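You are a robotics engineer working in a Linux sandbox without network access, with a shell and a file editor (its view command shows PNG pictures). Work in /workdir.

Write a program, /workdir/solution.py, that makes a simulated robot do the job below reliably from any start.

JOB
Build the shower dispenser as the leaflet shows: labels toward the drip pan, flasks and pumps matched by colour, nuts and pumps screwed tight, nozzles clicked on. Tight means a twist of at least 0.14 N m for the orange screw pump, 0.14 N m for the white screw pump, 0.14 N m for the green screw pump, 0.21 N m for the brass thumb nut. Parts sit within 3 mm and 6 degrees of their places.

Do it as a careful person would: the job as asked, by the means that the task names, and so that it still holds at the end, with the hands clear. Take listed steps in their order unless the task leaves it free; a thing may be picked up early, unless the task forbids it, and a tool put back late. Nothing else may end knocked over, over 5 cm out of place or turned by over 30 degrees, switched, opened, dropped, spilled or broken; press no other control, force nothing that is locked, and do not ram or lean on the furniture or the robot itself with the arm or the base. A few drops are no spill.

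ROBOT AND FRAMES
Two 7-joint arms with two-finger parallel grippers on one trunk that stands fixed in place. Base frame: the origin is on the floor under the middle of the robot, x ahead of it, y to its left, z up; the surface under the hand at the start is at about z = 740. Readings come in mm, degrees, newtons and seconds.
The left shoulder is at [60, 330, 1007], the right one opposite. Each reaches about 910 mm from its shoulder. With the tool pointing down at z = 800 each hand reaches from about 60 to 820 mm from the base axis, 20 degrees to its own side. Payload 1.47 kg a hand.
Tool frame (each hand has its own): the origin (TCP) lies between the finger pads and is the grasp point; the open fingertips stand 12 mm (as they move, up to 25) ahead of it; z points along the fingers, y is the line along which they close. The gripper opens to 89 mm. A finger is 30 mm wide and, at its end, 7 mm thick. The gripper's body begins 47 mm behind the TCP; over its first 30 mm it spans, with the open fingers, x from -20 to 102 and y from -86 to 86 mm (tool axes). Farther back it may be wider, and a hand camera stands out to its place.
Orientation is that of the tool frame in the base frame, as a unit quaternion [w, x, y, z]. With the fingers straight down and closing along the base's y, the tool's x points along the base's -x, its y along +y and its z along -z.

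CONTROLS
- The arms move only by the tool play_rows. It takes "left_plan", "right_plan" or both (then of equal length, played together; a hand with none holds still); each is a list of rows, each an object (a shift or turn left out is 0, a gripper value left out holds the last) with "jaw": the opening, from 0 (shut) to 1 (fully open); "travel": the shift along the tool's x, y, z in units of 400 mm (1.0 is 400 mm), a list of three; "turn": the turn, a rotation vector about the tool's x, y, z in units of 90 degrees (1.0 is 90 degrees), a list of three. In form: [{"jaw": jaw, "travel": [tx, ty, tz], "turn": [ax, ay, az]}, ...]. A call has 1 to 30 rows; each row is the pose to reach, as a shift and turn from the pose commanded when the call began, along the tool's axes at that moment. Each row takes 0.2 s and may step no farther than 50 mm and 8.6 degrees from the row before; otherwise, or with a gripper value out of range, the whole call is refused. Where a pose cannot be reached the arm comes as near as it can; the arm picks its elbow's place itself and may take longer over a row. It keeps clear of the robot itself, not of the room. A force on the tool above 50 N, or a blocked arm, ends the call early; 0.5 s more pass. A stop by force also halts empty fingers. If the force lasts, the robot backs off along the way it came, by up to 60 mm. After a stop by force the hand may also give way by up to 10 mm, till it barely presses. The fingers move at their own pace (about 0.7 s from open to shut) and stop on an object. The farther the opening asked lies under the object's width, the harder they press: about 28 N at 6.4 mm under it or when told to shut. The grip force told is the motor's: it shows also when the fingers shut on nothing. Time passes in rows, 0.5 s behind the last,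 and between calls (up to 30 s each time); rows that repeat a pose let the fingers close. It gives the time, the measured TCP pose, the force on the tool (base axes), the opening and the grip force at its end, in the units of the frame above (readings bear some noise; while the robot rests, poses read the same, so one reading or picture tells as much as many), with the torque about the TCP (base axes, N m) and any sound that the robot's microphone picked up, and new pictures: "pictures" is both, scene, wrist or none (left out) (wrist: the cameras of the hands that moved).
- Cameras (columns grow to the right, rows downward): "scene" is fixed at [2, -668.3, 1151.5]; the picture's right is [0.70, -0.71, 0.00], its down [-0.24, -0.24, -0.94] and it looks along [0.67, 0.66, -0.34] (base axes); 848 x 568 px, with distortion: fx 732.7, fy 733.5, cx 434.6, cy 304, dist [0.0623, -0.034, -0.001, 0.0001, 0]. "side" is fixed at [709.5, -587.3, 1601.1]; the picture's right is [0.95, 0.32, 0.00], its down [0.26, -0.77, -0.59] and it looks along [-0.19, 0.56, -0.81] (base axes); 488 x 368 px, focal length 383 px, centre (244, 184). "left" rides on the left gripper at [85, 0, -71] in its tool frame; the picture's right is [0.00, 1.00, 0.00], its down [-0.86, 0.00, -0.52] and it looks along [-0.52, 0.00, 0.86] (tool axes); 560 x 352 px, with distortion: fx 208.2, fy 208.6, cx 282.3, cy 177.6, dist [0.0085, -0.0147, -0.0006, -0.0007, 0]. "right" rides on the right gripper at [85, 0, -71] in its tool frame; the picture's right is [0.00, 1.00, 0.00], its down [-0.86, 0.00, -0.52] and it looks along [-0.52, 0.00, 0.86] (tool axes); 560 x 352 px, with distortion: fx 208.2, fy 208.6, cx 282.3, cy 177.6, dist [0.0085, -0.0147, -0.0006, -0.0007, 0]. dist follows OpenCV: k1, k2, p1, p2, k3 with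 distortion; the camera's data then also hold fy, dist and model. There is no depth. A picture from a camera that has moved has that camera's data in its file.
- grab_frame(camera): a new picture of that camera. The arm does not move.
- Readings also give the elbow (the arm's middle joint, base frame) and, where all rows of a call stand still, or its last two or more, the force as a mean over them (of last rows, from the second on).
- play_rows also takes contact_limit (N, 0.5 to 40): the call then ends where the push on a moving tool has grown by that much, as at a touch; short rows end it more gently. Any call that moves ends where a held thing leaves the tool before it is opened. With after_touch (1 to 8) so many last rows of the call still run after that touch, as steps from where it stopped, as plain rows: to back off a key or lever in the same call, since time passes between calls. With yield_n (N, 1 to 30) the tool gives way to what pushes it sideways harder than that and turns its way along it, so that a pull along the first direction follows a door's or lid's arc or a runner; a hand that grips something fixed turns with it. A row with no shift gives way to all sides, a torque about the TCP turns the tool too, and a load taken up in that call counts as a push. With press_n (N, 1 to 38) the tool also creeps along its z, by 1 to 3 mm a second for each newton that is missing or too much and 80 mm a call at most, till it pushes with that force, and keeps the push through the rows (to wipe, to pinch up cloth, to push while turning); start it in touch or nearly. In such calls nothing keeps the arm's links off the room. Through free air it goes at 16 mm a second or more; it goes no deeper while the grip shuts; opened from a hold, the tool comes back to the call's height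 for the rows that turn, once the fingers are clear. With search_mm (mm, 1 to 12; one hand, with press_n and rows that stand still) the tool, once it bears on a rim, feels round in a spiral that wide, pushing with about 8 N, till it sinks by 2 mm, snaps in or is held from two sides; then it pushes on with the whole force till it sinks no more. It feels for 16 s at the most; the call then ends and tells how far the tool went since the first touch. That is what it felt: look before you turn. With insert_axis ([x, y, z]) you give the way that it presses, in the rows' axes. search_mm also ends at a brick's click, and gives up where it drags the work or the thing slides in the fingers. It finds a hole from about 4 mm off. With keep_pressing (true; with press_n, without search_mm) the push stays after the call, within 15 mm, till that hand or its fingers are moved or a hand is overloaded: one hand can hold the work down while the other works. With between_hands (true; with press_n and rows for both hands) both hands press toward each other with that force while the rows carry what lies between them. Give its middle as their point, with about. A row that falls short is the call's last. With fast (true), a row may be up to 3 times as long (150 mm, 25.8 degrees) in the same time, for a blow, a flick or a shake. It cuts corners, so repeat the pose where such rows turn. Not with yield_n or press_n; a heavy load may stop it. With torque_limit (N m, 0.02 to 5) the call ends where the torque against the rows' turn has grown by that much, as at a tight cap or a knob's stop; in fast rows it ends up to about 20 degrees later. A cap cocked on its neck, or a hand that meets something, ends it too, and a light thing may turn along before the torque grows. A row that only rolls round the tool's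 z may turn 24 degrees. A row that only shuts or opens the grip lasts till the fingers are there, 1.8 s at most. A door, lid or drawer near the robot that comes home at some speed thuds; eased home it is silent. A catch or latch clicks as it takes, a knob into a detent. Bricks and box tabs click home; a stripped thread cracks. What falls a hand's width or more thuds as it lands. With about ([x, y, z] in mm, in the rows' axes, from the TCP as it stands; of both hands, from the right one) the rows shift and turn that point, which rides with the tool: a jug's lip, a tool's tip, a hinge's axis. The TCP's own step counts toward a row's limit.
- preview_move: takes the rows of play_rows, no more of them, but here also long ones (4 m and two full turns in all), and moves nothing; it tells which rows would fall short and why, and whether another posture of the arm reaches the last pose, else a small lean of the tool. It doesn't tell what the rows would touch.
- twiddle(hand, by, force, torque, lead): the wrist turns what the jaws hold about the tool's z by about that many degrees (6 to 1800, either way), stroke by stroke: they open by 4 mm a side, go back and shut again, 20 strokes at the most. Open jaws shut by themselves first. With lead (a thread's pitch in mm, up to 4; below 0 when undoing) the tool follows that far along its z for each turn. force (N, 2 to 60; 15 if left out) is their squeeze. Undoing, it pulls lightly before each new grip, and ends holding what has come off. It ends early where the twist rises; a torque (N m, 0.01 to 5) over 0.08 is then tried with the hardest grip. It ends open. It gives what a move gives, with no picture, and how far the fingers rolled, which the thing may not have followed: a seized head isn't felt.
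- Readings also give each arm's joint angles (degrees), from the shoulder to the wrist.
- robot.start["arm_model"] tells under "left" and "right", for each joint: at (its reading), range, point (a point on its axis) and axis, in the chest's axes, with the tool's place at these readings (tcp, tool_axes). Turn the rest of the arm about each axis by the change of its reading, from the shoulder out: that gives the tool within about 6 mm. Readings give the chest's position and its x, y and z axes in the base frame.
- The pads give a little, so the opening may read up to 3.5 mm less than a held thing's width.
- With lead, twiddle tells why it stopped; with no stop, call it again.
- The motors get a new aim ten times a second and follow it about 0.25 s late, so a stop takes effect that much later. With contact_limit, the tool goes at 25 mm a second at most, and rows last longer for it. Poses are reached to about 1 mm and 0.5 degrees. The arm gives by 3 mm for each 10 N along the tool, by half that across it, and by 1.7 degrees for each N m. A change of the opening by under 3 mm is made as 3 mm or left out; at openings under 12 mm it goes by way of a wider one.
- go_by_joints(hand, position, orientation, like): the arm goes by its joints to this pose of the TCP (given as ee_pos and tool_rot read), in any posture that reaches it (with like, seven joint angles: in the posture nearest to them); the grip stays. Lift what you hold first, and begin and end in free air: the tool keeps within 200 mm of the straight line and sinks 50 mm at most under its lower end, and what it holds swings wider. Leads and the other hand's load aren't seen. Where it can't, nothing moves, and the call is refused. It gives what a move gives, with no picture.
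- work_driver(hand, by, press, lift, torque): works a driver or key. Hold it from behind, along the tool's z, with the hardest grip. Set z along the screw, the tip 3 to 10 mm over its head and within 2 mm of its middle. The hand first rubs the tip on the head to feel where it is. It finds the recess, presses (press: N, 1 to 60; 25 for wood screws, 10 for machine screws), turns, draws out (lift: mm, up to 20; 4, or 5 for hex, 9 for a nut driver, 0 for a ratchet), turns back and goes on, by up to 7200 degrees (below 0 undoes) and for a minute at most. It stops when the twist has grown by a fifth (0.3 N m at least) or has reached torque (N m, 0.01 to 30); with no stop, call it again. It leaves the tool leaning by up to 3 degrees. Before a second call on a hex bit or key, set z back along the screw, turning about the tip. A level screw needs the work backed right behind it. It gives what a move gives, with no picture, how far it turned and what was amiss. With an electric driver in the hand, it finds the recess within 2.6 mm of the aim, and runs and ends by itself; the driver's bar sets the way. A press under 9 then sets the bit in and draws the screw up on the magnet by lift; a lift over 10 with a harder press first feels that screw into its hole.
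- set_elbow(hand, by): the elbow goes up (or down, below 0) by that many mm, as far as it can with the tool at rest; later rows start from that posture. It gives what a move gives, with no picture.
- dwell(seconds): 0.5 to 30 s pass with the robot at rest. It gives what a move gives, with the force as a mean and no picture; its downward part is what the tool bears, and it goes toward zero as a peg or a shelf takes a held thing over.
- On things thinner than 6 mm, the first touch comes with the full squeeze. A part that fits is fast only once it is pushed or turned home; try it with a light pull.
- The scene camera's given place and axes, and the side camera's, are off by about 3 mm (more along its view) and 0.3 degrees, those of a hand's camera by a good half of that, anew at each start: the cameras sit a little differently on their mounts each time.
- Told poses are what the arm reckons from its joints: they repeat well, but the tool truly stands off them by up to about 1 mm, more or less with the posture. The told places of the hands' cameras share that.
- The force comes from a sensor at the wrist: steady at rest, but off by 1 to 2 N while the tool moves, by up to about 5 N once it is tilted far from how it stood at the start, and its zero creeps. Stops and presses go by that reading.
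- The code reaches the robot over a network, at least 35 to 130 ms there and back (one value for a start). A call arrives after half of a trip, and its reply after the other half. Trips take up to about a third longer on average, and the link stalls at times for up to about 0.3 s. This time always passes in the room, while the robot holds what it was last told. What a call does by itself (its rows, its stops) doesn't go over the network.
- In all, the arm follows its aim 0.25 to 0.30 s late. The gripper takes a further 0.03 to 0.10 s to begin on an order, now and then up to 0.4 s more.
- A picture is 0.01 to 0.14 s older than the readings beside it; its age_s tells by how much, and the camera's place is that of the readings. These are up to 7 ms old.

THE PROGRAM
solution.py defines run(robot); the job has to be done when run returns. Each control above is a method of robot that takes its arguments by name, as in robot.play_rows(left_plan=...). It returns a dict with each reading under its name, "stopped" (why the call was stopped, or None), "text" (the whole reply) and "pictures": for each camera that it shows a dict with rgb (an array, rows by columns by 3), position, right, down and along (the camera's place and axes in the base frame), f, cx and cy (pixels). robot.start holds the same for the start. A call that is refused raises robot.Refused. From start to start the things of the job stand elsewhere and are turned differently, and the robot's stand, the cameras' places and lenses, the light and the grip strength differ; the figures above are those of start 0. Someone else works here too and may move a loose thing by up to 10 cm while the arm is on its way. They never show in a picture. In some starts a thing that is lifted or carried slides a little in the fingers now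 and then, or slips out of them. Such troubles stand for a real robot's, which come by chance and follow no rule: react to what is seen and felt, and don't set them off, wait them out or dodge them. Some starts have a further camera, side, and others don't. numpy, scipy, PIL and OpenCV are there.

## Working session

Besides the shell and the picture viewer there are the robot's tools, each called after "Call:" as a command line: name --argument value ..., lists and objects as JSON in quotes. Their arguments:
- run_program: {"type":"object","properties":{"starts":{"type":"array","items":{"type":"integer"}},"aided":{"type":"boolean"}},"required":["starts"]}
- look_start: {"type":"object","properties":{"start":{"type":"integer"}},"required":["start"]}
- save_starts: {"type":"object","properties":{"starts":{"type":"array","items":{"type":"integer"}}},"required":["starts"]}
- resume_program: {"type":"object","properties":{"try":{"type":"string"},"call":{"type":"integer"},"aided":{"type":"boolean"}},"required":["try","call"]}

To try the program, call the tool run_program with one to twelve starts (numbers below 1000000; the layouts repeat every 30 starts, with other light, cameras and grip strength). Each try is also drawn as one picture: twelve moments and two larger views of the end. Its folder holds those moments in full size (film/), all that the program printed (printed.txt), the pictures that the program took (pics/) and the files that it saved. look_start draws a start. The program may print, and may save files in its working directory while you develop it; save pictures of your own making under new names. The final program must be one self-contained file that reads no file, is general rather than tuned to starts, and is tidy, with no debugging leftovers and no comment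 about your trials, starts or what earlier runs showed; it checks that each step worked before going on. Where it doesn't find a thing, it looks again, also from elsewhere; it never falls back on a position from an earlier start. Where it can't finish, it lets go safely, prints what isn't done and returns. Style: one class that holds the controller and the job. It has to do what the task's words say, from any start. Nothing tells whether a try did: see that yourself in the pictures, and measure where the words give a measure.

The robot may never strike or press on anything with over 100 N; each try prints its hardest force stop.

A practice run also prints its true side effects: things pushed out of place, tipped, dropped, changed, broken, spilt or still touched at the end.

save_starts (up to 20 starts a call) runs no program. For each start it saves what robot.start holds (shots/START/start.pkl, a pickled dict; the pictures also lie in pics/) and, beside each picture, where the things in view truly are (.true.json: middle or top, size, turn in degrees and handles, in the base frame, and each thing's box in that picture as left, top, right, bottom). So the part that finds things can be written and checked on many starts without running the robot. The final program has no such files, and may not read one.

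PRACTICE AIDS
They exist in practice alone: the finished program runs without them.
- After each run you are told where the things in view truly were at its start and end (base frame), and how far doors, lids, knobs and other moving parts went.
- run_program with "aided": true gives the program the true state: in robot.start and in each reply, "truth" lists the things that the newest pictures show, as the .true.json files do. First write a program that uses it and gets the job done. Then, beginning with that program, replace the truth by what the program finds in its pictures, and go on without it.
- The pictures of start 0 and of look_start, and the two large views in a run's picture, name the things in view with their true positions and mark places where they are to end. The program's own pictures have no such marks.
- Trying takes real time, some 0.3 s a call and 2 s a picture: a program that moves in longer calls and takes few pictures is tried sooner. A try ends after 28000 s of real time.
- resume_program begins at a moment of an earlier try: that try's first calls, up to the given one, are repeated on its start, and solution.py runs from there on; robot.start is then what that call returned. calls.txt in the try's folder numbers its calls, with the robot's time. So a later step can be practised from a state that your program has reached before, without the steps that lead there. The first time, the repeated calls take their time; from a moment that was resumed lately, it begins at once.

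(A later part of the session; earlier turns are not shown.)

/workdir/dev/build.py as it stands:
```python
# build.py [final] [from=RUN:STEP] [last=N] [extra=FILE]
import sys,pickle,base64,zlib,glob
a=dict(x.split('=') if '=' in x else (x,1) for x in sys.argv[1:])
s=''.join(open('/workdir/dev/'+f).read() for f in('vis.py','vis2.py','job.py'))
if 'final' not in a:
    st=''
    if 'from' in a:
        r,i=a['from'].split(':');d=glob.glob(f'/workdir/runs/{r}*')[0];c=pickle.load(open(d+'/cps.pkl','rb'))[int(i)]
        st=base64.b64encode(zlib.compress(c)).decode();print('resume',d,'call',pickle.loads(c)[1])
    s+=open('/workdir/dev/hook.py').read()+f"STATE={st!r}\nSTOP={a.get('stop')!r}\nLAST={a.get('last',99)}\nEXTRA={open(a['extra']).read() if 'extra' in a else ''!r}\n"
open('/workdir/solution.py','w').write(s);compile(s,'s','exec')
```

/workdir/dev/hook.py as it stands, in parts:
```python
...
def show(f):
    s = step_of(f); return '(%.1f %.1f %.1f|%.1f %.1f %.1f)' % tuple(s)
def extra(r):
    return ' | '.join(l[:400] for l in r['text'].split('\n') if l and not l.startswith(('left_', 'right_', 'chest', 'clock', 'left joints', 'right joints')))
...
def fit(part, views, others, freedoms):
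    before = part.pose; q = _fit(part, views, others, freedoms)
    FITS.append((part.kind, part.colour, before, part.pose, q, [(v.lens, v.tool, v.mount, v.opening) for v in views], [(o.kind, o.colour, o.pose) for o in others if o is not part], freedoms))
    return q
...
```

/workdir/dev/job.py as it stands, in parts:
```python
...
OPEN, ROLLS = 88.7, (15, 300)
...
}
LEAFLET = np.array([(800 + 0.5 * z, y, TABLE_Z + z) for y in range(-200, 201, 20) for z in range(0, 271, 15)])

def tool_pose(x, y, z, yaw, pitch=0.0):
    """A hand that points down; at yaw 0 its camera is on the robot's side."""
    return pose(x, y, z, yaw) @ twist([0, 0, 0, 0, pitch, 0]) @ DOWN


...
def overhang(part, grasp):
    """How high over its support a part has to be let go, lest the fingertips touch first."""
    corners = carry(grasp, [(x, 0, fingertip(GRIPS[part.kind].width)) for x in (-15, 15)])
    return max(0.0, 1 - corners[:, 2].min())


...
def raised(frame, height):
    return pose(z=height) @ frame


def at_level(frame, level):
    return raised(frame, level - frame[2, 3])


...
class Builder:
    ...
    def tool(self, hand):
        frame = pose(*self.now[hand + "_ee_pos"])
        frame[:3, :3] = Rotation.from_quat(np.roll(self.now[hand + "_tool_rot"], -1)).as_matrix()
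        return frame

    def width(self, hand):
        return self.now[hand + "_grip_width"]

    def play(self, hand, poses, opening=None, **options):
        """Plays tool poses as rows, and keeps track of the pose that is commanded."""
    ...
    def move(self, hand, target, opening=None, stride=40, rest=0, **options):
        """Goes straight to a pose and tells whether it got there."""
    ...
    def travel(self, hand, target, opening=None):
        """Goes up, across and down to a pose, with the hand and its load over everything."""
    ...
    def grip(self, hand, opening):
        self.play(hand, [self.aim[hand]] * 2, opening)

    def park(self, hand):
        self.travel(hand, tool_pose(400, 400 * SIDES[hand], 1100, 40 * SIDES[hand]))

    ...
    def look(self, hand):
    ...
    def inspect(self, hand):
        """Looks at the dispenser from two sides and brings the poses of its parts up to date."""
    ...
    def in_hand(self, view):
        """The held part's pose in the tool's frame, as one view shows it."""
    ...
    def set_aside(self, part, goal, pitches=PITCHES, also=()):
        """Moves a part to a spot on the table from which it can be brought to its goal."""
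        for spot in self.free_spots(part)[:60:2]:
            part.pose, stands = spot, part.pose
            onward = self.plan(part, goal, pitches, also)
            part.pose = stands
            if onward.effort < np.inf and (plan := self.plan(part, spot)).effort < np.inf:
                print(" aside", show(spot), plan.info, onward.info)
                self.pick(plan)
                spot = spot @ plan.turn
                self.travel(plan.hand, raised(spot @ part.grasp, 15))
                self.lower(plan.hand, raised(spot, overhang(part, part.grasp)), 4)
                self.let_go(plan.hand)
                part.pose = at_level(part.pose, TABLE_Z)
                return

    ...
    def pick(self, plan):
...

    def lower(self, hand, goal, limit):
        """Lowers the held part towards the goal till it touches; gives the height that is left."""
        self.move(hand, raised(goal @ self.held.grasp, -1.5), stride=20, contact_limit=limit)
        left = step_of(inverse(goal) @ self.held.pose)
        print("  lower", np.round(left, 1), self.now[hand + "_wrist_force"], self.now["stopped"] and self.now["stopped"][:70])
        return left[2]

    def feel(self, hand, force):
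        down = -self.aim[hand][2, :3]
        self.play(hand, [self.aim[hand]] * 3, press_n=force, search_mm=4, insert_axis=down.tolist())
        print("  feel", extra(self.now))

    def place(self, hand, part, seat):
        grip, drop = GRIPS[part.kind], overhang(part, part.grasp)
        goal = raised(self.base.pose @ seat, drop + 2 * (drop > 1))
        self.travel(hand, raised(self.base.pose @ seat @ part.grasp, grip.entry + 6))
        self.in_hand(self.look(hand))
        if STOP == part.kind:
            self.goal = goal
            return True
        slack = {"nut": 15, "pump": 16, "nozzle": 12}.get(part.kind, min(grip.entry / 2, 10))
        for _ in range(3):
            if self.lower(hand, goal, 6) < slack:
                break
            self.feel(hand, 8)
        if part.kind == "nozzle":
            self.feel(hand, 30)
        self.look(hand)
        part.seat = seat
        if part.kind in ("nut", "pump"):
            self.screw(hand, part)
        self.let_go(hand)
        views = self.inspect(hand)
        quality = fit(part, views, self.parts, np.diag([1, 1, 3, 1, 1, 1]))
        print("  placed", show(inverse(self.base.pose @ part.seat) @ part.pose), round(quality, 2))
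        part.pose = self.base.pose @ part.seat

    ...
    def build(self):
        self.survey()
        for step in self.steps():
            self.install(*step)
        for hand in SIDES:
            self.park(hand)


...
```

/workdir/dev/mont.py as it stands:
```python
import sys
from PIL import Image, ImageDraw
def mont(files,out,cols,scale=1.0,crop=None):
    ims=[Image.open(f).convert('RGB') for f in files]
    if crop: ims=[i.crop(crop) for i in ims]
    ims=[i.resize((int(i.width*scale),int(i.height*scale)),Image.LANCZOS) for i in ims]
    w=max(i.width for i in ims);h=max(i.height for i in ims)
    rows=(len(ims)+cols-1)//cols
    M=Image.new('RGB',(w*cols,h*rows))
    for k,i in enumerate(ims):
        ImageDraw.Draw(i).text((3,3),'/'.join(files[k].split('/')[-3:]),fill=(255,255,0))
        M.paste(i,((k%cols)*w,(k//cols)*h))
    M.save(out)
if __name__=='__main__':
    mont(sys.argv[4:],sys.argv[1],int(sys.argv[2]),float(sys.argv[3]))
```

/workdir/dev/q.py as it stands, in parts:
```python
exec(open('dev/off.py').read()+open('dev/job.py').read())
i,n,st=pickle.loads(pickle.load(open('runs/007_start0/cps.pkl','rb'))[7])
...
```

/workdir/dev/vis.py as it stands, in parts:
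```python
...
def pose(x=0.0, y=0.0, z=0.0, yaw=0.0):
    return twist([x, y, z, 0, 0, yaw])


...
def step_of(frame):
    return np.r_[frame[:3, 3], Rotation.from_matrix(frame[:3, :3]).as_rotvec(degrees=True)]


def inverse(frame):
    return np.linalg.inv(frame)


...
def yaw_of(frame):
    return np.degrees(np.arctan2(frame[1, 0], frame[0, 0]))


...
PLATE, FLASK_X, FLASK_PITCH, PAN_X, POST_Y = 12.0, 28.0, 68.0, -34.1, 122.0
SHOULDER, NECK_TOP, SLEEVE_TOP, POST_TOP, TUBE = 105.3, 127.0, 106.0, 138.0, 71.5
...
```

```bash
cd /workdir && sed -n '17,45p' runs/008_start0/printed.txt | cut -c1-200; echo ------; sed -n '27,38p' runs/008_start1/printed.txt | cut -c1-200; cat > dev/calls.py <<'EOF'
# calls.py RUN a b : compact call list
exec(open('dev/off.py').read())
d=glob.glob('runs/'+sys.argv[1]+'*')[0];L,F=pickle.load(open(d+'/log.pkl','rb'))
for i,(n,k,r) in enumerate(L):
    if int(sys.argv[2])<=i<int(sys.argv[3]) and 'clock' in r:
        h=k.get('hand') or ('left' if 'left_plan' in k else 'right')
        o={a:b for a,b in k.items() if not a.endswith('_plan') and a not in('hand','insert_axis')}
        ex=' | '.join(l[:110] for l in r['text'].split('\n') if l and not l.startswith(('left_','right_','chest','clock','left joints','right joints')) and 'pics/' not in l)
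        print(i,h[0],r['clock'],r[h+'_ee_pos'],'w',r[h+'_grip_width'],r[h+'_grasp_force'],'F',r[h+'_wrist_force'],'T',r[h+'_ft_torque'],*([np.round(r[h+'_joint angles']).astype(int)] if len(sys.argv)>4 else []),*o.values(),ex[:260])
EOF
python3 dev/calls.py 008_start1 119 131; ls runs/008_start0/pics/*left.png | sed -n '8,14p';ls runs/008_start1/pics/*left.png | sed -n '14,19p;32,39p'
```

```text
== step 0 pan blue call 29 t=57.1 cpu=26
 plan 6.3 ('left', 0, 90, 90)
  base (0.1 0.1 0.0|0.0 -0.0 0.0) 0.76
  seen (0.7 -0.8 0.0|0.0 0.0 -0.2) 0.62
  seen (-0.0 0.0 -0.3|0.0 0.0 0.0) 0.22
  width 0.0 None (-0.3 0.4 -10.3|0.0 0.0 -0.0)
  held (-0.0 -0.0 0.0|0.0 -0.0 -0.0) 0.0
  force [-0.3, 0.0, 0.3]
  held (1.0 -0.0 -6.0|0.2 0.1 0.4) 0.92
  lower [-0.1 -0.3 -0.9 -0.  -0.1 -0.2] [0.4, 0.3, -0.2] None
  base (0.2 0.1 -0.2|0.0 -0.0 -0.0) 0.73
  placed (0.4 -0.1 -2.3|-0.0 0.1 0.0) 0.59
== step 1 grid steel call 54 t=124.5 cpu=29
 plan 4.0 ('left', 0, 90, 90)
  seen (0.5 -0.1 0.0|0.0 0.0 0.1) 0.97
  seen (0.0 0.3 0.4|0.0 0.0 0.0) 0.88
  width 6.1 None (0.7 -0.3 0.1|0.2 0.0 0.2)
  held (0.1 0.0 -0.1|0.1 0.1 -0.1) 0.77
  force [-0.2, -0.3, -1.0]
  held (0.1 0.3 0.0|0.1 -0.1 0.1) 0.6
  lower [-0.6  0.6 -2.   0.2 -0.   0.2] [-0.4, 0.0, -0.8] None
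  base (0.0 0.1 -0.0|0.0 -0.0 0.0) 0.71
  placed (-1.9 0.0 -0.1|-0.0 -0.7 0.1) 0.29
== step 2 flask orange call 75 t=156.8 cpu=31
 aside (492.0 300.0 740.0|0.0 0.0 15.0) ('left', 25, 90, 90) ('left', 0, 90, 90)
travel fell short right_wrist_force: [-0.4, -0.1, 0.0]
right_ft_torque: [0.01, -0.07, 0.0]
right_grip_width: 88.7
right_grasp_force: 0.0
------
  base (0.3 0.1 -0.3|0.0 -0.0 -0.1) 0.69
  placed (-0.5 -0.4 0.1|-0.1 -0.5 -0.1) 0.73
== step 1 grid steel call 54 t=120.7 cpu=27
 plan 4.0 ('left', 0, 90, 90)
  seen (1.5 0.6 0.0|0.0 0.0 0.2) 0.97
  seen (0.2 0.3 0.5|0.0 0.0 0.1) 0.91
  width 6.0 None (0.2 0.3 -0.3|-0.1 0.1 -0.1)
  held (0.3 0.2 0.1|0.1 0.0 0.3) 0.77
  force [-0.2, 0.4, -0.3]
  held (-3.2 -1.3 -0.4|0.2 -0.3 -0.0) 0.22
  lower [-0.2  0.4 -1.8  0.   0.1 -0.2] [0.2, 0.1, 0.8] None
  base (-0.2 0.1 0.1|0.0 -0.0 0.0) 0.7
119 l 227.4 [682.1, 346.7, 928.4] w 88.4 0.0 F [-0.1, 0.4, 0.6] T [-0.06, -0.02, 0.0] wrist 
120 l 228.9 [682.9, 346.1, 907.0] w 56.4 0.1 F [-0.2, -0.1, 0.5] T [0.02, -0.03, 0.0] 
121 l 229.9 [683.0, 346.2, 907.2] w 56.4 0.0 F [-0.2, -0.1, 0.5] T [0.02, -0.03, 0.0] wrist 
122 l 233.4 [683.2, 346.4, 836.4] w 56.4 0.0 F [-0.1, 0.5, 0.7] T [-0.07, -0.02, 0.01] 6 
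123 l 235.2 [683.1, 346.4, 836.4] w 44.0 27.5 F [-0.3, 0.3, 0.5] T [-0.03, 0.0, 0.0] 
124 l 236.0 [683.1, 346.7, 845.7] w 44.0 28.0 F [0.0, 0.1, -0.4] T [0.0, 0.01, 0.0] 
125 l 237.0 [683.2, 346.9, 846.6] w 44.0 27.3 F [0.1, 0.0, 0.0] T [0.02, 0.01, 0.0] wrist 
126 l 238.6 [682.5, 346.3, 988.2] w 0.0 19.8 F [0.0, 0.3, 0.6] T [-0.05, 0.01, 0.0] heard: thud | stopped in row 4 (left hand): the held thing left the tool; the commanded pose is now the measured one
127 l 242.4 [568.4, -108.1, 987.8] w 0.0 20.2 F [0.1, 0.2, 0.6] T [-0.01, 0.01, 0.0] 
128 l 244.4 [568.2, -109.6, 868.6] w 0.0 20.5 F [0.2, 0.2, 0.4] T [-0.03, 0.03, -0.01] 
129 l 245.4 [568.4, -109.6, 868.8] w 0.0 20.4 F [0.1, 0.3, 0.5] T [-0.04, 0.01, -0.01] wrist 
130 l 247.1 [567.6, -109.8, 846.9] w 0.0 20.4 F [0.3, 0.2, 0.7] T [-0.01, 0.04, -0.01] 6 
runs/008_start0/pics/041_left.png
runs/008_start0/pics/043_left.png
runs/008_start0/pics/046_left.png
runs/008_start0/pics/049_left.png
runs/008_start0/pics/053_left.png
runs/008_start0/pics/059_left.png
runs/008_start0/pics/061_left.png
runs/008_start1/pics/060_left.png
runs/008_start1/pics/066_left.png
runs/008_start1/pics/069_left.png
runs/008_start1/pics/071_left.png
runs/008_start1/pics/074_left.png
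runs/008_start1/pics/078_left.png
runs/008_start1/pics/124_left.png
runs/008_start1/pics/129_left.png
runs/008_start1/pics/133_left.png
runs/008_start1/pics/136_left.png
runs/008_start1/pics/141_left.png
runs/008_start1/pics/143_left.png
runs/008_start1/pics/146_left.png
runs/008_start1/pics/148_left.png
```

```bash
cd /workdir && python3 dev/calls.py 008_start1 60 67; python3 dev/calls.py 008_start0 34 41;  python3 dev/calls.py 008_start0 75 84 j; sed -n '45,52p' runs/008_start0/printed.txt | cut -c1-250; python3 dev/mont.py v/a.png 3 1 runs/008_start0/pics/{046,049,053}_left.png runs/008_start1/pics/{074,078}_left.png $(ls runs/008_start1/pics/*left.png | sed -n '21p')
```

```text
60 l 131.9 [422.1, -6.4, 793.5] w 6.0 27.3 F [0.3, 0.4, -0.3] T [-0.06, 0.05, -0.01] 
61 l 132.9 [421.7, -6.6, 794.3] w 6.0 27.5 F [-0.2, 0.4, -0.3] T [-0.05, -0.02, -0.02] wrist 
62 l 134.7 [422.0, -6.9, 934.0] w 0.0 22.6 F [0.3, 0.2, 0.1] T [-0.03, 0.04, 0.0] stopped in row 4 (left hand): the held thing left the tool; the commanded pose is now the measured one
63 l 136.1 [504.4, -42.6, 933.5] w 0.0 22.3 F [0.1, -0.3, 0.3] T [0.05, 0.01, -0.01] 
64 l 137.3 [504.6, -42.9, 822.0] w 0.0 23.1 F [-0.1, 0.3, 0.8] T [-0.03, -0.02, -0.01] 
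65 l 138.3 [504.3, -43.1, 822.3] w 0.0 22.8 F [-0.2, 0.4, 0.8] T [-0.06, -0.02, -0.01] wrist 
66 l 140.2 [504.4, -42.8, 797.3] w 0.0 22.7 F [0.2, 0.1, 0.8] T [-0.02, 0.03, 0.0] 6 
34 l 97.9 [514.7, 330.5, 928.0] w 88.7 0.1 F [-0.4, 0.1, 0.2] T [-0.01, -0.06, 0.0] wrist 
35 l 99.4 [515.2, 329.4, 798.3] w 54.1 0.1 F [-0.4, 0.0, -0.1] T [0.0, -0.06, 0.0] 
36 l 100.4 [515.0, 329.4, 798.2] w 54.1 0.0 F [-0.3, -0.3, 0.2] T [0.04, -0.05, 0.0] wrist 
37 l 102.3 [515.5, 329.3, 781.2] w 54.1 0.1 F [-0.5, 0.2, 0.1] T [-0.03, -0.06, 0.0] 6 stopped in row 1 (left hand): the force on the tool changed by as much as was asked; the commanded pose now li
38 l 103.7 [515.7, 329.3, 781.7] w 0.0 22.0 F [-0.1, 0.4, -0.2] T [-0.06, -0.02, 0.01] 
39 l 104.6 [515.8, 329.4, 791.5] w 0.0 22.9 F [-0.4, -0.5, 0.1] T [0.07, -0.06, 0.0] 
40 l 105.6 [515.7, 329.4, 791.2] w 0.0 22.7 F [-0.3, 0.0, 0.3] T [0.0, -0.04, 0.0] wrist 
75 l 160.5 [645.2, -20.3, 929.6] w 88.4 0.1 F [0.1, -0.1, -0.5] T [0.01, 0.02, 0.0] [  23   63   21   27  -11   95 -114] left hand out of reach, approached as far as the arm can: row 6 (row 6: the arm is stretched; short by 6.0 mm 
76 l 161.5 [645.1, -20.5, 930.1] w 88.4 0.0 F [0.0, 0.2, -0.1] T [-0.04, 0.0, 0.01] [  23   63   21   27  -11   95 -114] wrist 
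77 l 164.1 [716.3, 7.9, 799.6] w 50.3 0.0 F [0.3, -0.2, 0.2] T [0.03, 0.04, -0.01] [ 11  60  17  60  12  54 -78] 
78 l 165.1 [715.9, 7.7, 799.4] w 50.3 0.0 F [0.5, 0.1, 0.4] T [0.01, 0.07, -0.03] [ 11  60  17  60  12  54 -78] wrist 
79 l 166.8 [715.5, 8.1, 779.9] w 50.3 0.1 F [-0.5, 0.1, 0.6] T [0.02, -0.07, 0.04] [ 11  62  17  60  12  52 -79] 6 
80 l 168.1 [715.5, 7.8, 779.9] w 38.1 28.1 F [0.1, 0.0, 0.2] T [-0.02, -0.03, 0.03] [ 11  62  17  60  12  52 -79] 
81 l 168.9 [714.3, 8.1, 789.3] w 38.1 27.4 F [0.0, 0.4, -1.5] T [-0.05, 0.0, 0.0] [ 11  61  17  60  12  53 -78] 
82 l 169.9 [714.9, 7.9, 789.8] w 38.1 27.5 F [-0.3, 0.4, -1.2] T [-0.03, -0.03, 0.02] [ 11  61  17  60  12  53 -78] wrist 
83 l 172.4 [715.0, 8.2, 923.8] w 38.1 28.2 F [-0.1, 0.2, -1.4] T [-0.02, -0.01, 0.0] [ 11  53  17  52  10  68 -73] 
right_grasp_force: 0.0
right_joint angles: [81.1, -62.1, -47.4, 114.8, -44.2, 110.3, -104.5]
right_elbow: [61.0, -575.0, 1175.1]
left joints allow a turn about the tool's z of: [60.0, -300.0]
chest position: [0.2, 0.0, 1007.1]
chest axes: [[1.0, 0.0, -0.0001], [0.0, 1.0, -0.0001], [0.0001, 0.0001, 1.0]]
  seen (0.3 0.3 0.0|0.0 0.0 -0.1) 0.78
  seen (-0.4 -0.0 0.7|0.0 0.0 0.1) 0.89
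```

View /workdir/v/a.png

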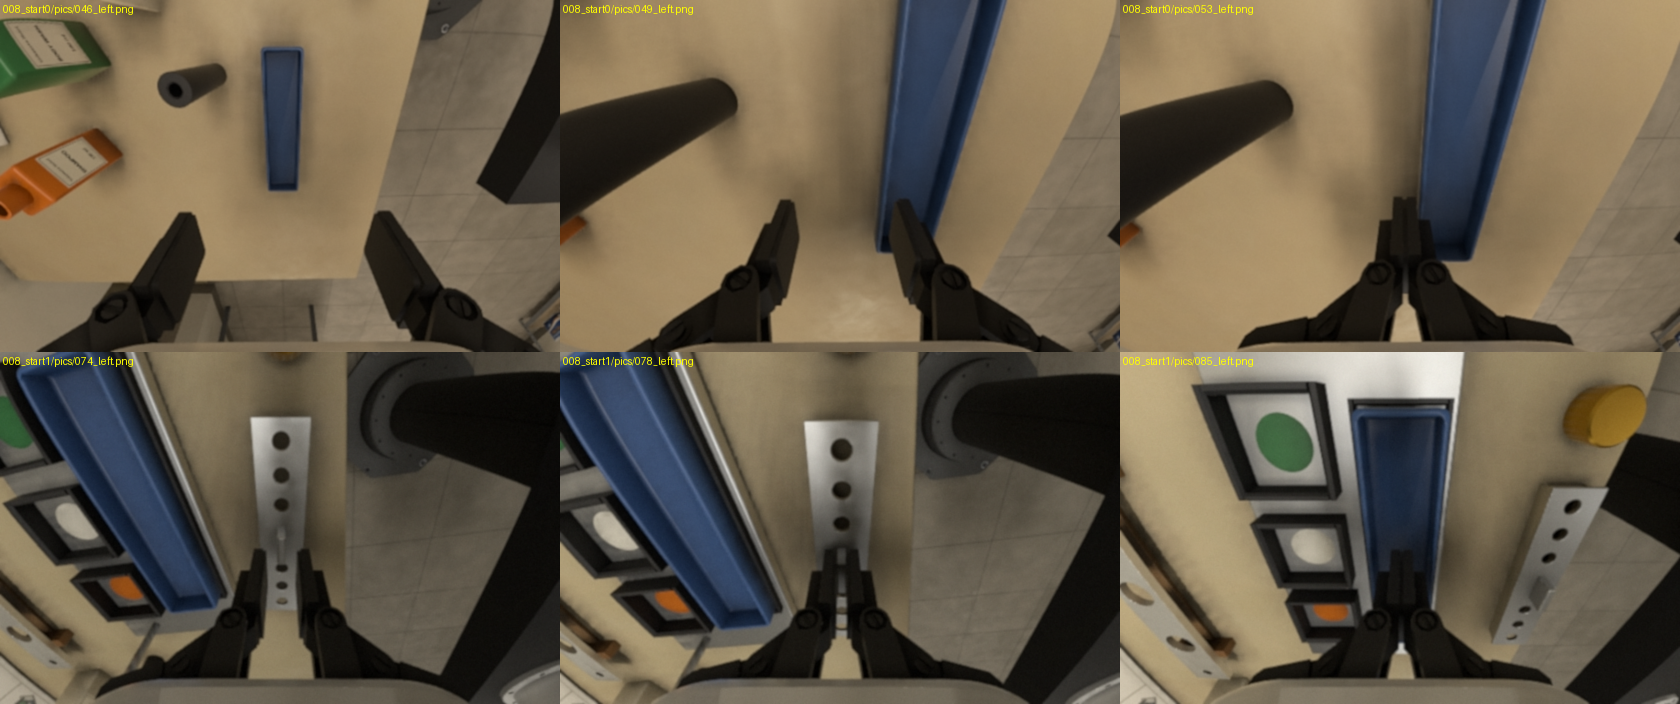

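```bash
cd /workdir
cat > dev/e1.py <<'EOF'
h='left'
def st(t):
    global np
    b.play('left',[b.aim['left']]*3)
    print(t,show(inverse(b.goal)@b.held.pose),b.now['left_wrist_force'],b.now['left_ft_torque'])
g=globals();g['b']=b;g['st']=st
st('hover')
b.move(h,raised(b.goal@b.held.grasp,-1),stride=20,contact_limit=2.5);print(extra(b.now));st('low')
r=pose(*b.base.pose[:3,3],yaw_of(b.base.pose))
held=b.held;b.held=None
for p in (r@tool_pose(-75,-150,150,-10,-30), r@tool_pose(-60,-122,190,-10,0)):
    b.move('right',at_level(p,1000));b.move('right',p);b.look('right')
b.move('right',at_level(p,1000));b.park('right')
b.held=held
b.feel(h,8);st('felt')
b.look(h)
EOF
python3 dev/build.py from=008_start9:107 extra=dev/e1.py
```

```text
resume /workdir/runs/008_start9 call 220
```

Call:
resume_program --try "008_start9" --call 220

```text
start 9: the program ran to its end; ended at 441 s after 14 calls; force stops 0; side effects: disp bottle1 is still touched; disp yoke is still touched; picture: runs/009_start9/film.png
truly, at the start (base frame, mm): dispenser base middle [573.0, -2.0, 809.0], turned -75.0 degrees; square shampoo flask middle [697.0, 381.0, 803.0], turned -121.0 degrees; square conditioner flask middle [629.0, 238.0, 803.0], turned -111.0 degrees; square body wash flask middle [780.0, 218.0, 803.0], turned -115.0 degrees; yoke plate middle [715.0, 0.0, 759.0], turned -90.0 degrees; post sleeve middle [568.0, 233.0, 793.0], turned -118.0 degrees; post sleeve middle [640.0, 342.0, 793.0], turned -80.0 degrees; blue drip pan middle [493.0, 272.0, 750.0], turned -105.0 degrees; drip grid middle [438.0, 54.0, 755.0], turned -91.0 degrees; orange screw pump middle [670.0, -300.0, 803.0], turned -90.0 degrees; black nozzle middle [539.0, -230.0, 749.0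], turned -95.0 degrees; white screw pump middle [670.0, -360.0, 803.0], turned -90.0 degrees; black nozzle middle [530.0, -288.0, 749.0], turned -114.0 degrees; green screw pump middle [670.0, -240.0, 803.0], turned -90.0 degrees; black nozzle middle [556.0, -408.0, 749.0], turned -67.0 degrees; brass thumb nut middle [441.0, -260.0, 750.0], turned -56.0 degrees
truly, at the end (base frame, mm): dispenser base middle [573.0, -2.0, 809.0], turned -75.0 degrees; square shampoo flask middle [584.0, 70.0, 816.0], turned -75.0 degrees; square conditioner flask middle [600.0, 6.0, 816.0], turned 104.0 degrees; square body wash flask middle [619.0, -61.0, 816.0], turned -75.0 degrees; yoke plate middle [600.0, 5.0, 863.0], turned -75.0 degrees; post sleeve middle [632.0, -113.0, 805.0], turned -43.0 degrees; post sleeve middle [570.0, 123.0, 805.0], turned -65.0 degrees; blue drip pan middle [541.0, -11.0, 762.0], turned -75.0 degrees; drip grid middle [542.0, -11.0, 771.0], turned -75.0 degrees; orange screw pump middle [670.0, -300.0, 803.0], turned -90.0 degrees; black nozzle middle [539.0, -230.0, 749.0], turned -95.0 degrees; white screw pump middle [670.0, -360.0, 803.0], turned -90.0 degrees; black nozzle middle [530.0, -288.0, 749.0], turned -114.0 degrees; green screw pump middle [670.0, -240.0, 803.0], turned -90.0 degrees; black nozzle middle [556.0, -408.0, 749.0], turned -67.0 degrees; brass thumb nut middle [441.0, -260.0, 750.0], turned -56.0 degrees
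hover (-0.3 0.0 18.6|-0.1 -0.0 -0.1) [0.7, -0.5, -1.7] [0.06, 0.11, -0.02]

low (-0.4 -0.0 -0.7|-0.1 -0.0 -0.1) [0.7, -0.4, -1.7] [0.05, 0.11, -0.02]
  feel the left tool went since the first touch: [-1.3, 2.0, -0.1]
felt (-0.5 1.8 -3.6|-0.3 -0.6 -0.7) [4.9, -1.2, 5.2] [0.1, 0.1, 0.44]
```

```bash
cd /workdir && ls runs/009_start9/pics/*.png; python3 dev/mont.py v/a.png 2 1.6 $(ls runs/009_start9/pics/*right.png | tail -2)
```

```text
runs/009_start9/pics/257_left.png
runs/009_start9/pics/263_right.png
runs/009_start9/pics/266_right.png
runs/009_start9/pics/272_left.png
```

View /workdir/v/a.png

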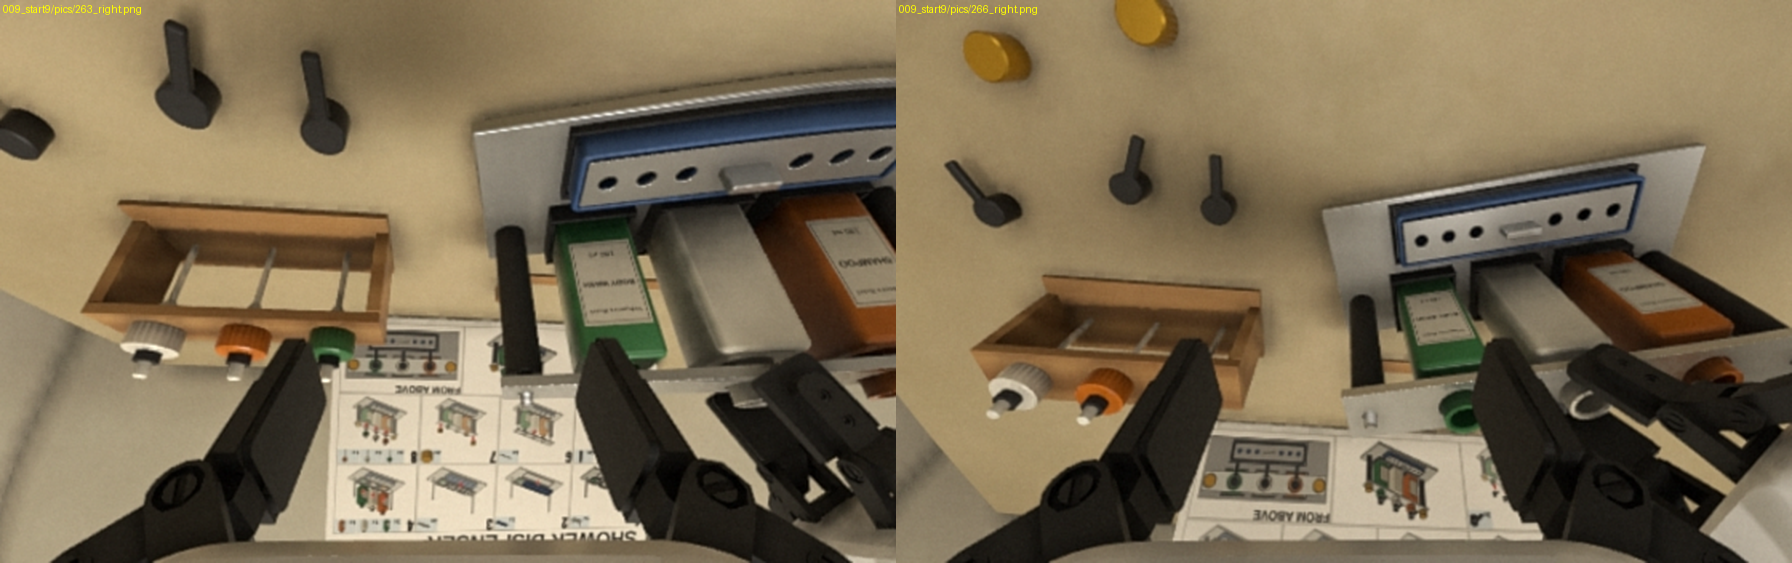

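```bash
cd /workdir && cat > dev/e1.py <<'EOF'
h='left'
g=globals();g['b']=b
def st(t):
    b.play('left',[b.aim['left']]*3)
    print(t,b.now['clock'],show(inverse(b.goal)@b.held.pose),b.now['left_wrist_force'],b.now['left_ft_torque'])
g['st']=st
for off in ([0.8,0,0],[-0.8,0,0],[1.4,0,0],[-1.4,0,0],[0,1.2,0],[0,-1.2,0],[0,0,.5],[0,0,-.8],[2,1,0.3],[-1.5,-1.5,-.5]):
    G=b.goal@pose(off[0],off[1],0,off[2])
    b.move(h,raised(G@b.held.grasp,19),rest=1)
    b.move(h,raised(G@b.held.grasp,5),stride=20,contact_limit=2.5);st(off)
    if step_of(inverse(b.goal)@b.held.pose)[2]>8:
        b.feel(h,6);st('   felt')
        if step_of(inverse(b.goal)@b.held.pose)[2]>8:
            b.feel(h,6);st('   felt')
    b.move(h,at_level(b.aim[h],(b.goal@b.held.grasp)[2,3]+22),stride=10)
    b.in_hand(b.look(h))
EOF
python3 dev/build.py from=008_start9:107 extra=dev/e1.py
```

```text
resume /workdir/runs/008_start9 call 220
```

Call:
resume_program --try "008_start9" --call 220

```text
start 9: the program ran to its end; ended at 686 s after 78 calls; force stops 0; side effects: disp yoke is still touched; picture: runs/010_start9/film.png
truly, at the start (base frame, mm): dispenser base middle [573.0, -2.0, 809.0], turned -75.0 degrees; square shampoo flask middle [697.0, 381.0, 803.0], turned -121.0 degrees; square conditioner flask middle [629.0, 238.0, 803.0], turned -111.0 degrees; square body wash flask middle [780.0, 218.0, 803.0], turned -115.0 degrees; yoke plate middle [715.0, 0.0, 759.0], turned -90.0 degrees; post sleeve middle [568.0, 233.0, 793.0], turned -118.0 degrees; post sleeve middle [640.0, 342.0, 793.0], turned -80.0 degrees; blue drip pan middle [493.0, 272.0, 750.0], turned -105.0 degrees; drip grid middle [438.0, 54.0, 755.0], turned -91.0 degrees; orange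 screw pump middle [670.0, -300.0, 803.0], turned -90.0 degrees; black nozzle middle [539.0, -230.0, 749.0], turned -95.0 degrees; white screw pump middle [670.0, -360.0, 803.0], turned -90.0 degrees; black nozzle middle [530.0, -288.0, 749.0], turned -114.0 degrees; green screw pump middle [670.0, -240.0, 803.0], turned -90.0 degrees; black nozzle middle [556.0, -408.0, 749.0], turned -67.0 degrees; brass thumb nut middle [441.0, -260.0, 750.0], turned -56.0 degrees
truly, at the end (base frame, mm): dispenser base middle [573.0, -2.0, 809.0], turned -75.0 degrees; square shampoo flask middle [583.0, 70.0, 815.0], turned -75.0 degrees; square conditioner flask middle [608.0, 12.0, 829.0], turned 93.0 degrees; square body wash flask middle [621.0, -60.0, 816.0], turned -75.0 degrees; yoke plate middle [617.0, 6.0, 881.0], turned -83.0 degrees; post sleeve middle [632.0, -113.0, 805.0], turned -43.0 degrees; post sleeve middle [570.0, 123.0, 805.0], turned -65.0 degrees; blue drip pan middle [541.0, -11.0, 762.0], turned -75.0 degrees; drip grid middle [542.0, -11.0, 771.0], turned -75.0 degrees; orange screw pump middle [670.0, -300.0, 803.0], turned -90.0 degrees; black nozzle middle [539.0, -230.0, 749.0], turned -95.0 degrees; white screw pump middle [670.0, -360.0, 803.0], turned -90.0 degrees; black nozzle middle [530.0, -288.0, 749.0], turned -114.0 degrees; green screw pump middle [670.0, -240.0, 803.0], turned -90.0 degrees; black nozzle middle [556.0, -408.0, 749.0], turned -67.0 degrees; brass thumb nut middle [441.0, -260.0, 750.0], turned -56.0 degrees
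 touch: [-2.8, -0.3, 0.3]
   felt 468.2 (-2.6 0.4 10.1|-0.2 -0.3 2.3) [-2.4, 1.2, 6.1] [0.05, 0.04, -0.79]
  feel the left tool went since the first touch: [-4.1, 0.3, 1.3] | stopped in row 3 (left hand): it sank and bears again, or is held from two sides; the commanded pose is now the measured one
   felt 474.9 (-5.8 1.7 11.6|-0.5 -0.2 5.5) [-0.4, 0.2, -1.8] [-0.01, 0.12, -0.19]
  held (0.1 -0.5 -1.2|3.6 -0.0 -1.6) 0.72
[0, -1.2, 0] 480.5 (-0.1 -1.2 17.8|0.0 -0.0 0.0) [0.8, -0.6, -1.8] [0.06, 0.12, -0.04]
  feel the left tool went since the first touch: [-0.3, 3.9, -3.5]
   felt 499.2 (0.9 1.6 11.7|0.2 0.1 -0.7) [1.3, 0.0, -2.1] [0.05, 0.09, 0.07]
  feel the left tool went since the first touch: [3.6, 2.6, 1.3]
   felt 517.9 (4.6 2.5 11.1|-0.2 0.2 -3.5) [0.6, 0.0, 4.3] [0.03, 0.26, 0.32]
  held (0.6 -1.9 -1.1|3.2 0.1 0.8) 0.67
[0, 0, 0.5] 523.7 (-1.6 1.7 10.1|0.3 0.2 -0.3) [-1.0, 4.3, 0.0] [0.0, 0.1, -0.1]
  feel the left tool went since the first touch: [-4.6, 0.5, 1.6]
   felt 542.0 (-5.2 3.3 11.5|-0.1 -0.7 2.2) [3.1, -0.2, 3.6] [0.1, -0.07, -0.02]
  feel the left tool went since the first touch: [1.6, 0.0, -1.0]
   felt 560.0 (-3.6 2.9 10.3|0.4 -0.3 0.2) [2.8, 0.2, 2.5] [0.05, -0.05, 0.04]
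  held (0.6 -2.8 -1.3|3.4 -0.1 1.1) 0.78
[0, 0, -0.8] 565.9 (0.0 2.5 10.5|-0.2 0.1 -1.1) [1.2, 0.2, -1.3] [-0.01, 0.12, 0.02]
  feel the left tool went since the first touch: [2.0, 1.2, 0.2]
   felt 584.4 (2.1 3.3 10.5|0.1 0.7 -1.7) [-1.9, 0.5, 4.1] [0.01, 0.3, -0.02]
  feel the left tool went since the first touch: [1.0, 2.5, 0.2]
   felt 602.5 (3.6 5.8 10.5|0.5 0.8 -2.6) [0.1, 2.1, 0.7] [0.07, 0.14, -0.06]
  held (0.8 -3.9 -4.0|2.2 -0.2 0.6) 0.6
[2, 1, 0.3] 608.1 (2.5 5.2 14.9|0.5 -0.1 -0.3) [1.4, -0.4, -2.4] [0.02, 0.09, 0.06]
  feel the left tool went since the first touch: [5.1, 1.8, -0.3]
   felt 626.8 (7.5 5.7 12.1|0.5 0.6 -3.5) [-2.2, 6.7, 4.6] [0.01, 0.23, 0.03]
  feel the left tool went since the first touch: [-2.2, 1.4, -1.2]
   felt 644.9 (5.5 7.5 10.9|0.6 0.8 -2.6) [-4.6, 3.1, 3.9] [-0.01, 0.37, -0.49]
  held (0.5 -4.2 -2.8|1.1 -0.1 -1.1) 0.44
[-1.5, -1.5, -0.5] 650.5 (4.0 7.0 16.2|0.4 -0.1 0.0) [0.5, 0.5, -2.0] [0.05, 0.1, 0.0]
  feel the left tool went since the first touch: [8.0, 1.4, 2.1]
   felt 665.8 (11.8 6.3 13.1|0.3 0.0 -4.2) [-0.5, 0.3, 2.3] [0.08, 0.23, 0.01]
  feel the left tool went since the first touch: [7.1, 1.5, 2.0]
   felt 683.8 (18.4 6.0 15.0|0.2 0.0 -8.0) [-2.6, 9.0, 5.5] [0.07, 0.3, -0.17]
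  held (-0.0 -3.2 0.0|-0.5 -0.1 -1.5) 0.35
```

```bash
cd /workdir && head -n 22 runs/010_start9/printed.txt | cut -c1-200
```

```text
[0.8, 0, 0] 409.0 (1.0 0.0 4.7|-0.1 -0.0 -0.1) [0.8, -0.3, -1.4] [0.06, 0.12, -0.04]
  held (0.3 -0.1 -0.1|-0.1 0.1 0.1) 0.83
[-0.8, 0, 0] 414.8 (-0.5 -0.4 4.8|-0.0 -0.1 0.0) [1.3, 0.0, -1.8] [0.05, 0.04, -0.12]
  held (0.3 -0.1 -0.1|-0.2 0.2 0.1) 0.83
[1.4, 0, 0] 420.7 (1.6 -0.5 12.2|-0.0 0.0 -0.1) [-0.2, -0.5, -1.8] [0.04, 0.06, 0.05]
  feel the left tool went since the first touch: [-2.4, 0.7, -3.7] | stopped in row 3 (left hand): it sank and bears again, or is held from two sides; the commanded pose is now the measured one
   felt 431.1 (-0.8 1.2 -3.6|0.3 -0.8 -0.9) [0.9, -0.7, -0.1] [0.04, 0.06, -0.06]
  held (0.6 -0.4 -0.2|0.2 0.0 0.7) 0.77
[-1.4, 0, 0] 437.1 (-1.3 0.2 14.3|-0.1 0.1 0.3) [0.9, -0.2, -1.5] [0.03, 0.12, -0.03]
  feel the left tool went since the first touch: [0.0, 1.1, -15.6] | stopped in row 3 (left hand): it sank and bears again, or is held from two sides; the commanded pose is now the measured one
   felt 443.2 (-0.4 -0.4 -3.0|-2.5 -0.3 -0.3) [0.7, -0.2, -2.4] [0.05, 0.11, -0.03]
  held (0.5 -0.1 -0.6|2.8 -0.1 0.3) 0.82
[0, 1.2, 0] 449.5 (0.2 1.0 10.0|-0.1 -0.2 0.1) [-0.1, -0.7, -1.7] [0.03, 0.16, -0.18]
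  feel the left tool went since the first touch: [-2.8, -0.3, 0.3]
   felt 468.2 (-2.6 0.4 10.1|-0.2 -0.3 2.3) [-2.4, 1.2, 6.1] [0.05, 0.04, -0.79]
  feel the left tool went since the first touch: [-4.1, 0.3, 1.3] | stopped in row 3 (left hand): it sank and bears again, or is held from two sides; the commanded pose is now the measured one
   felt 474.9 (-5.8 1.7 11.6|-0.5 -0.2 5.5) [-0.4, 0.2, -1.8] [-0.01, 0.12, -0.19]
  held (0.1 -0.5 -1.2|3.6 -0.0 -1.6) 0.72
[0, -1.2, 0] 480.5 (-0.1 -1.2 17.8|0.0 -0.0 0.0) [0.8, -0.6, -1.8] [0.06, 0.12, -0.04]
  feel the left tool went since the first touch: [-0.3, 3.9, -3.5]
   felt 499.2 (0.9 1.6 11.7|0.2 0.1 -0.7) [1.3, 0.0, -2.1] [0.05, 0.09, 0.07]
  feel the left tool went since the first touch: [3.6, 2.6, 1.3]
```

```bash
cd /workdir
python3 - <<'EOF'
s=open('dev/job.py').read()
i=s.index('    def lower(');j=s.index('    def feel')
s=s[:i]+'''    def lower(self, hand, goal, entry, floor=-1.5):
        """Lowers the held part, gently where it first meets its seat; gives the height that is left."""
        gentle = np.arange(entry + 2, max(entry - 5, floor), -1.0)
        rows = [raised(goal @ self.held.grasp, height) for height in gentle]
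        if self.play(hand, rows, contact_limit=3.5):
            self.move(hand, raised(goal @ self.held.grasp, floor), stride=20, contact_limit=7)
        left = step_of(inverse(goal) @ self.held.pose)
        print("  lower", np.round(left, 1), self.now[hand + "_wrist_force"], bool(self.now["stopped"]))
        return left[2]

    def insert(self, hand, goal, entry, slack):
        """Lowers the held part into its seat; where it lands on a rim, lifts it and tries beside."""
        for x, y, yaw in PECKS:
            aim = goal @ pose(x, y, 0, yaw)
            self.move(hand, raised(aim @ self.held.grasp, entry + 3), rest=1)
            if self.lower(hand, aim, entry) < slack:
                return True
            self.move(hand, raised(aim @ self.held.grasp, entry + 3), stride=10)
        return False

'''+s[j:]
s=s.replace('''        for _ in range(3):
            if self.lower(hand, goal, 6) < slack:
                break
            self.feel(hand, 8)
''','''        self.insert(hand, goal, grip.entry - (goal[2, 3] - (self.base.pose @ seat)[2, 3]), slack)
''').replace('overhang(part, part.grasp)), 4)','overhang(part, part.grasp)), 3)')
s=s.replace('LEAFLET = ','''PECKS = [(0, 0, 0), (1, 0, 0), (-1, 0, 0), (0, 1, 0), (0, -1, 0), (0, 0, 0.4), (0, 0, -0.4),
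         (1.3, 1.3, 0), (-1.3, -1.3, 0), (1.3, -1.3, 0), (-1.3, 1.3, 0)]
LEAFLET = ''')
open('dev/job.py','w').write(s)
EOF
python3 dev/build.py from=008_start9:7 stop=nut
```

```text
resume /workdir/runs/008_start9 call 208
```

Call:
resume_program --try "008_start9" --call 208

```text
start 9: the program ran to its end; ended at 455 s after 39 calls; force stops 0; side effects: none; picture: runs/011_start9/film.png
truly, at the start (base frame, mm): dispenser base middle [573.0, -2.0, 809.0], turned -75.0 degrees; square shampoo flask middle [697.0, 381.0, 803.0], turned -121.0 degrees; square conditioner flask middle [629.0, 238.0, 803.0], turned -111.0 degrees; square body wash flask middle [780.0, 218.0, 803.0], turned -115.0 degrees; yoke plate middle [715.0, 0.0, 759.0], turned -90.0 degrees; post sleeve middle [568.0, 233.0, 793.0], turned -118.0 degrees; post sleeve middle [640.0, 342.0, 793.0], turned -80.0 degrees; blue drip pan middle [493.0, 272.0, 750.0], turned -105.0 degrees; drip grid middle [438.0, 54.0, 755.0], turned -91.0 degrees; orange screw pump middle [670.0, -300.0, 803.0], turned -90.0 degrees; black nozzle middle [539.0, -230.0, 749.0], turned -95.0 degrees; white screw pump middle [670.0, -360.0, 803.0], turned -90.0 degrees; black nozzle middle [530.0, -288.0, 749.0], turned -114.0 degrees; green screw pump middle [670.0, -240.0, 803.0], turned -90.0 degrees; black nozzle middle [556.0, -408.0, 749.0], turned -67.0 degrees; brass thumb nut middle [441.0, -260.0, 750.0], turned -56.0 degrees
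truly, at the end (base frame, mm): dispenser base middle [573.0, -2.0, 809.0], turned -75.0 degrees; square shampoo flask middle [584.0, 70.0, 816.0], turned -75.0 degrees; square conditioner flask middle [601.0, 5.0, 816.0], turned 105.0 degrees; square body wash flask middle [619.0, -61.0, 816.0], turned -75.0 degrees; yoke plate middle [601.0, 6.0, 861.0], turned -75.0 degrees; post sleeve middle [632.0, -113.0, 805.0], turned -43.0 degrees; post sleeve middle [570.0, 123.0, 805.0], turned -65.0 degrees; blue drip pan middle [541.0, -11.0, 762.0], turned -75.0 degrees; drip grid middle [542.0, -11.0, 771.0], turned -75.0 degrees; orange screw pump middle [670.0, -300.0, 803.0], turned -90.0 degrees; black nozzle middle [539.0, -230.0, 749.0], turned -95.0 degrees; white screw pump middle [670.0, -360.0, 803.0], turned -90.0 degrees; black nozzle middle [530.0, -288.0, 749.0], turned -114.0 degrees; green screw pump middle [670.0, -240.0, 803.0], turned -90.0 degrees; black nozzle middle [556.0, -408.0, 749.0], turned -67.0 degrees; brass thumb nut middle [439.0, -331.0, 750.0], turned -64.0 degrees
== step 7 yoke steel call 208 t=386.9 cpu=0
 plan 7.7 ('left', 25, 90, 90)
  seen (-0.7 0.6 0.0|0.0 0.0 0.0) 0.97
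  seen (0.2 0.1 1.1|0.0 0.0 0.0) 0.97
  width 38.1 None (0.3 0.2 -0.3|-0.1 -0.0 0.2)
  held (0.5 0.1 0.1|-0.2 0.2 -0.0) 0.91
  force [0.6, -0.6, -1.8]
  held (0.4 0.1 0.0|-0.1 0.3 -0.0) 0.85
  lower [ 0.4  0.7 -2.  -0.  -0.1 -0.1] [0.5, -0.3, -1.5] False
  base (0.1 0.2 -0.0|0.0 -0.0 0.1) 0.75
  placed (2.3 -1.4 -1.3|1.4 -0.2 0.7) 0.45
== step 8 nut brass call 230 t=420.9 cpu=3
 plan 4.6 ('right', 0, 315, 0)
  base (0.3 -1.4 0.4|-0.0 -0.0 -0.1) 0.71
  seen (0.3 -0.2 0.0|0.0 0.0 0.0) 0.86
  seen (0.0 0.0 0.0|0.0 0.0 0.0) 0.32
  width 0.0 None (0.1 0.3 0.2|-0.1 0.1 0.3)
  held (-0.1 0.0 -0.1|-0.0 -0.0 -0.0) 0.01
  force [0.5, 0.0, 0.1]
  held (0.2 -0.1 0.1|0.0 0.0 0.0) 0.05
stopped at call 247
```

```bash
cd /workdir && cat > dev/e1.py <<'EOF'
g=globals();g['b']=b
nut=b.held;b.held=None;nut.pose=pose(439,-331,740)
b.move('right',raised(b.aim['right'],40),OPEN)
seat=pose(FLASK_X,POST_Y,PLATE+SLEEVE_TOP+6)
plan=b.plan(nut,b.base.pose@seat,[0]);print(plan.info)
b.pick(plan);h=plan.hand;g['h']=h
goal=b.base.pose@seat@plan.turn;g['goal']=goal;g['nut']=nut
def st(t):
    b.play(h,[b.aim[h]]*3)
    print(t,b.now['clock'],show(inverse(goal)@b.tool(h)@inverse(nut.grasp)),b.now[h+'_wrist_force'],b.now[h+'_ft_torque'],b.width(h))
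g['st']=st
b.travel(h,raised(goal@nut.grasp,22));b.in_hand(b.look(h))
b.play(h,[raised(goal@nut.grasp,z) for z in np.arange(20,-2,-1.)],contact_limit=4);st('touch');b.look(h)
b.held=None
for by in (180,360,360,720,1800):
    b.now=robot.twiddle(hand=h,by=by,lead=1.25,torque=0.3);b.aim[h]=b.tool(h);print(extra(b.now));st(by)
    v=b.look(h);nut.pose=v.tool@inverse(nut.grasp);q=fit(nut,[v],b.parts,np.diag([.3,.3,2,0,0,0]));print('   nut',show(inverse(goal)@nut.pose),q)
b.move(h,raised(b.aim[h],45));b.inspect(h)
EOF
python3 dev/build.py from=011_start9:108 extra=dev/e1.py
```

```text
resume /workdir/runs/011_start9 call 247
```

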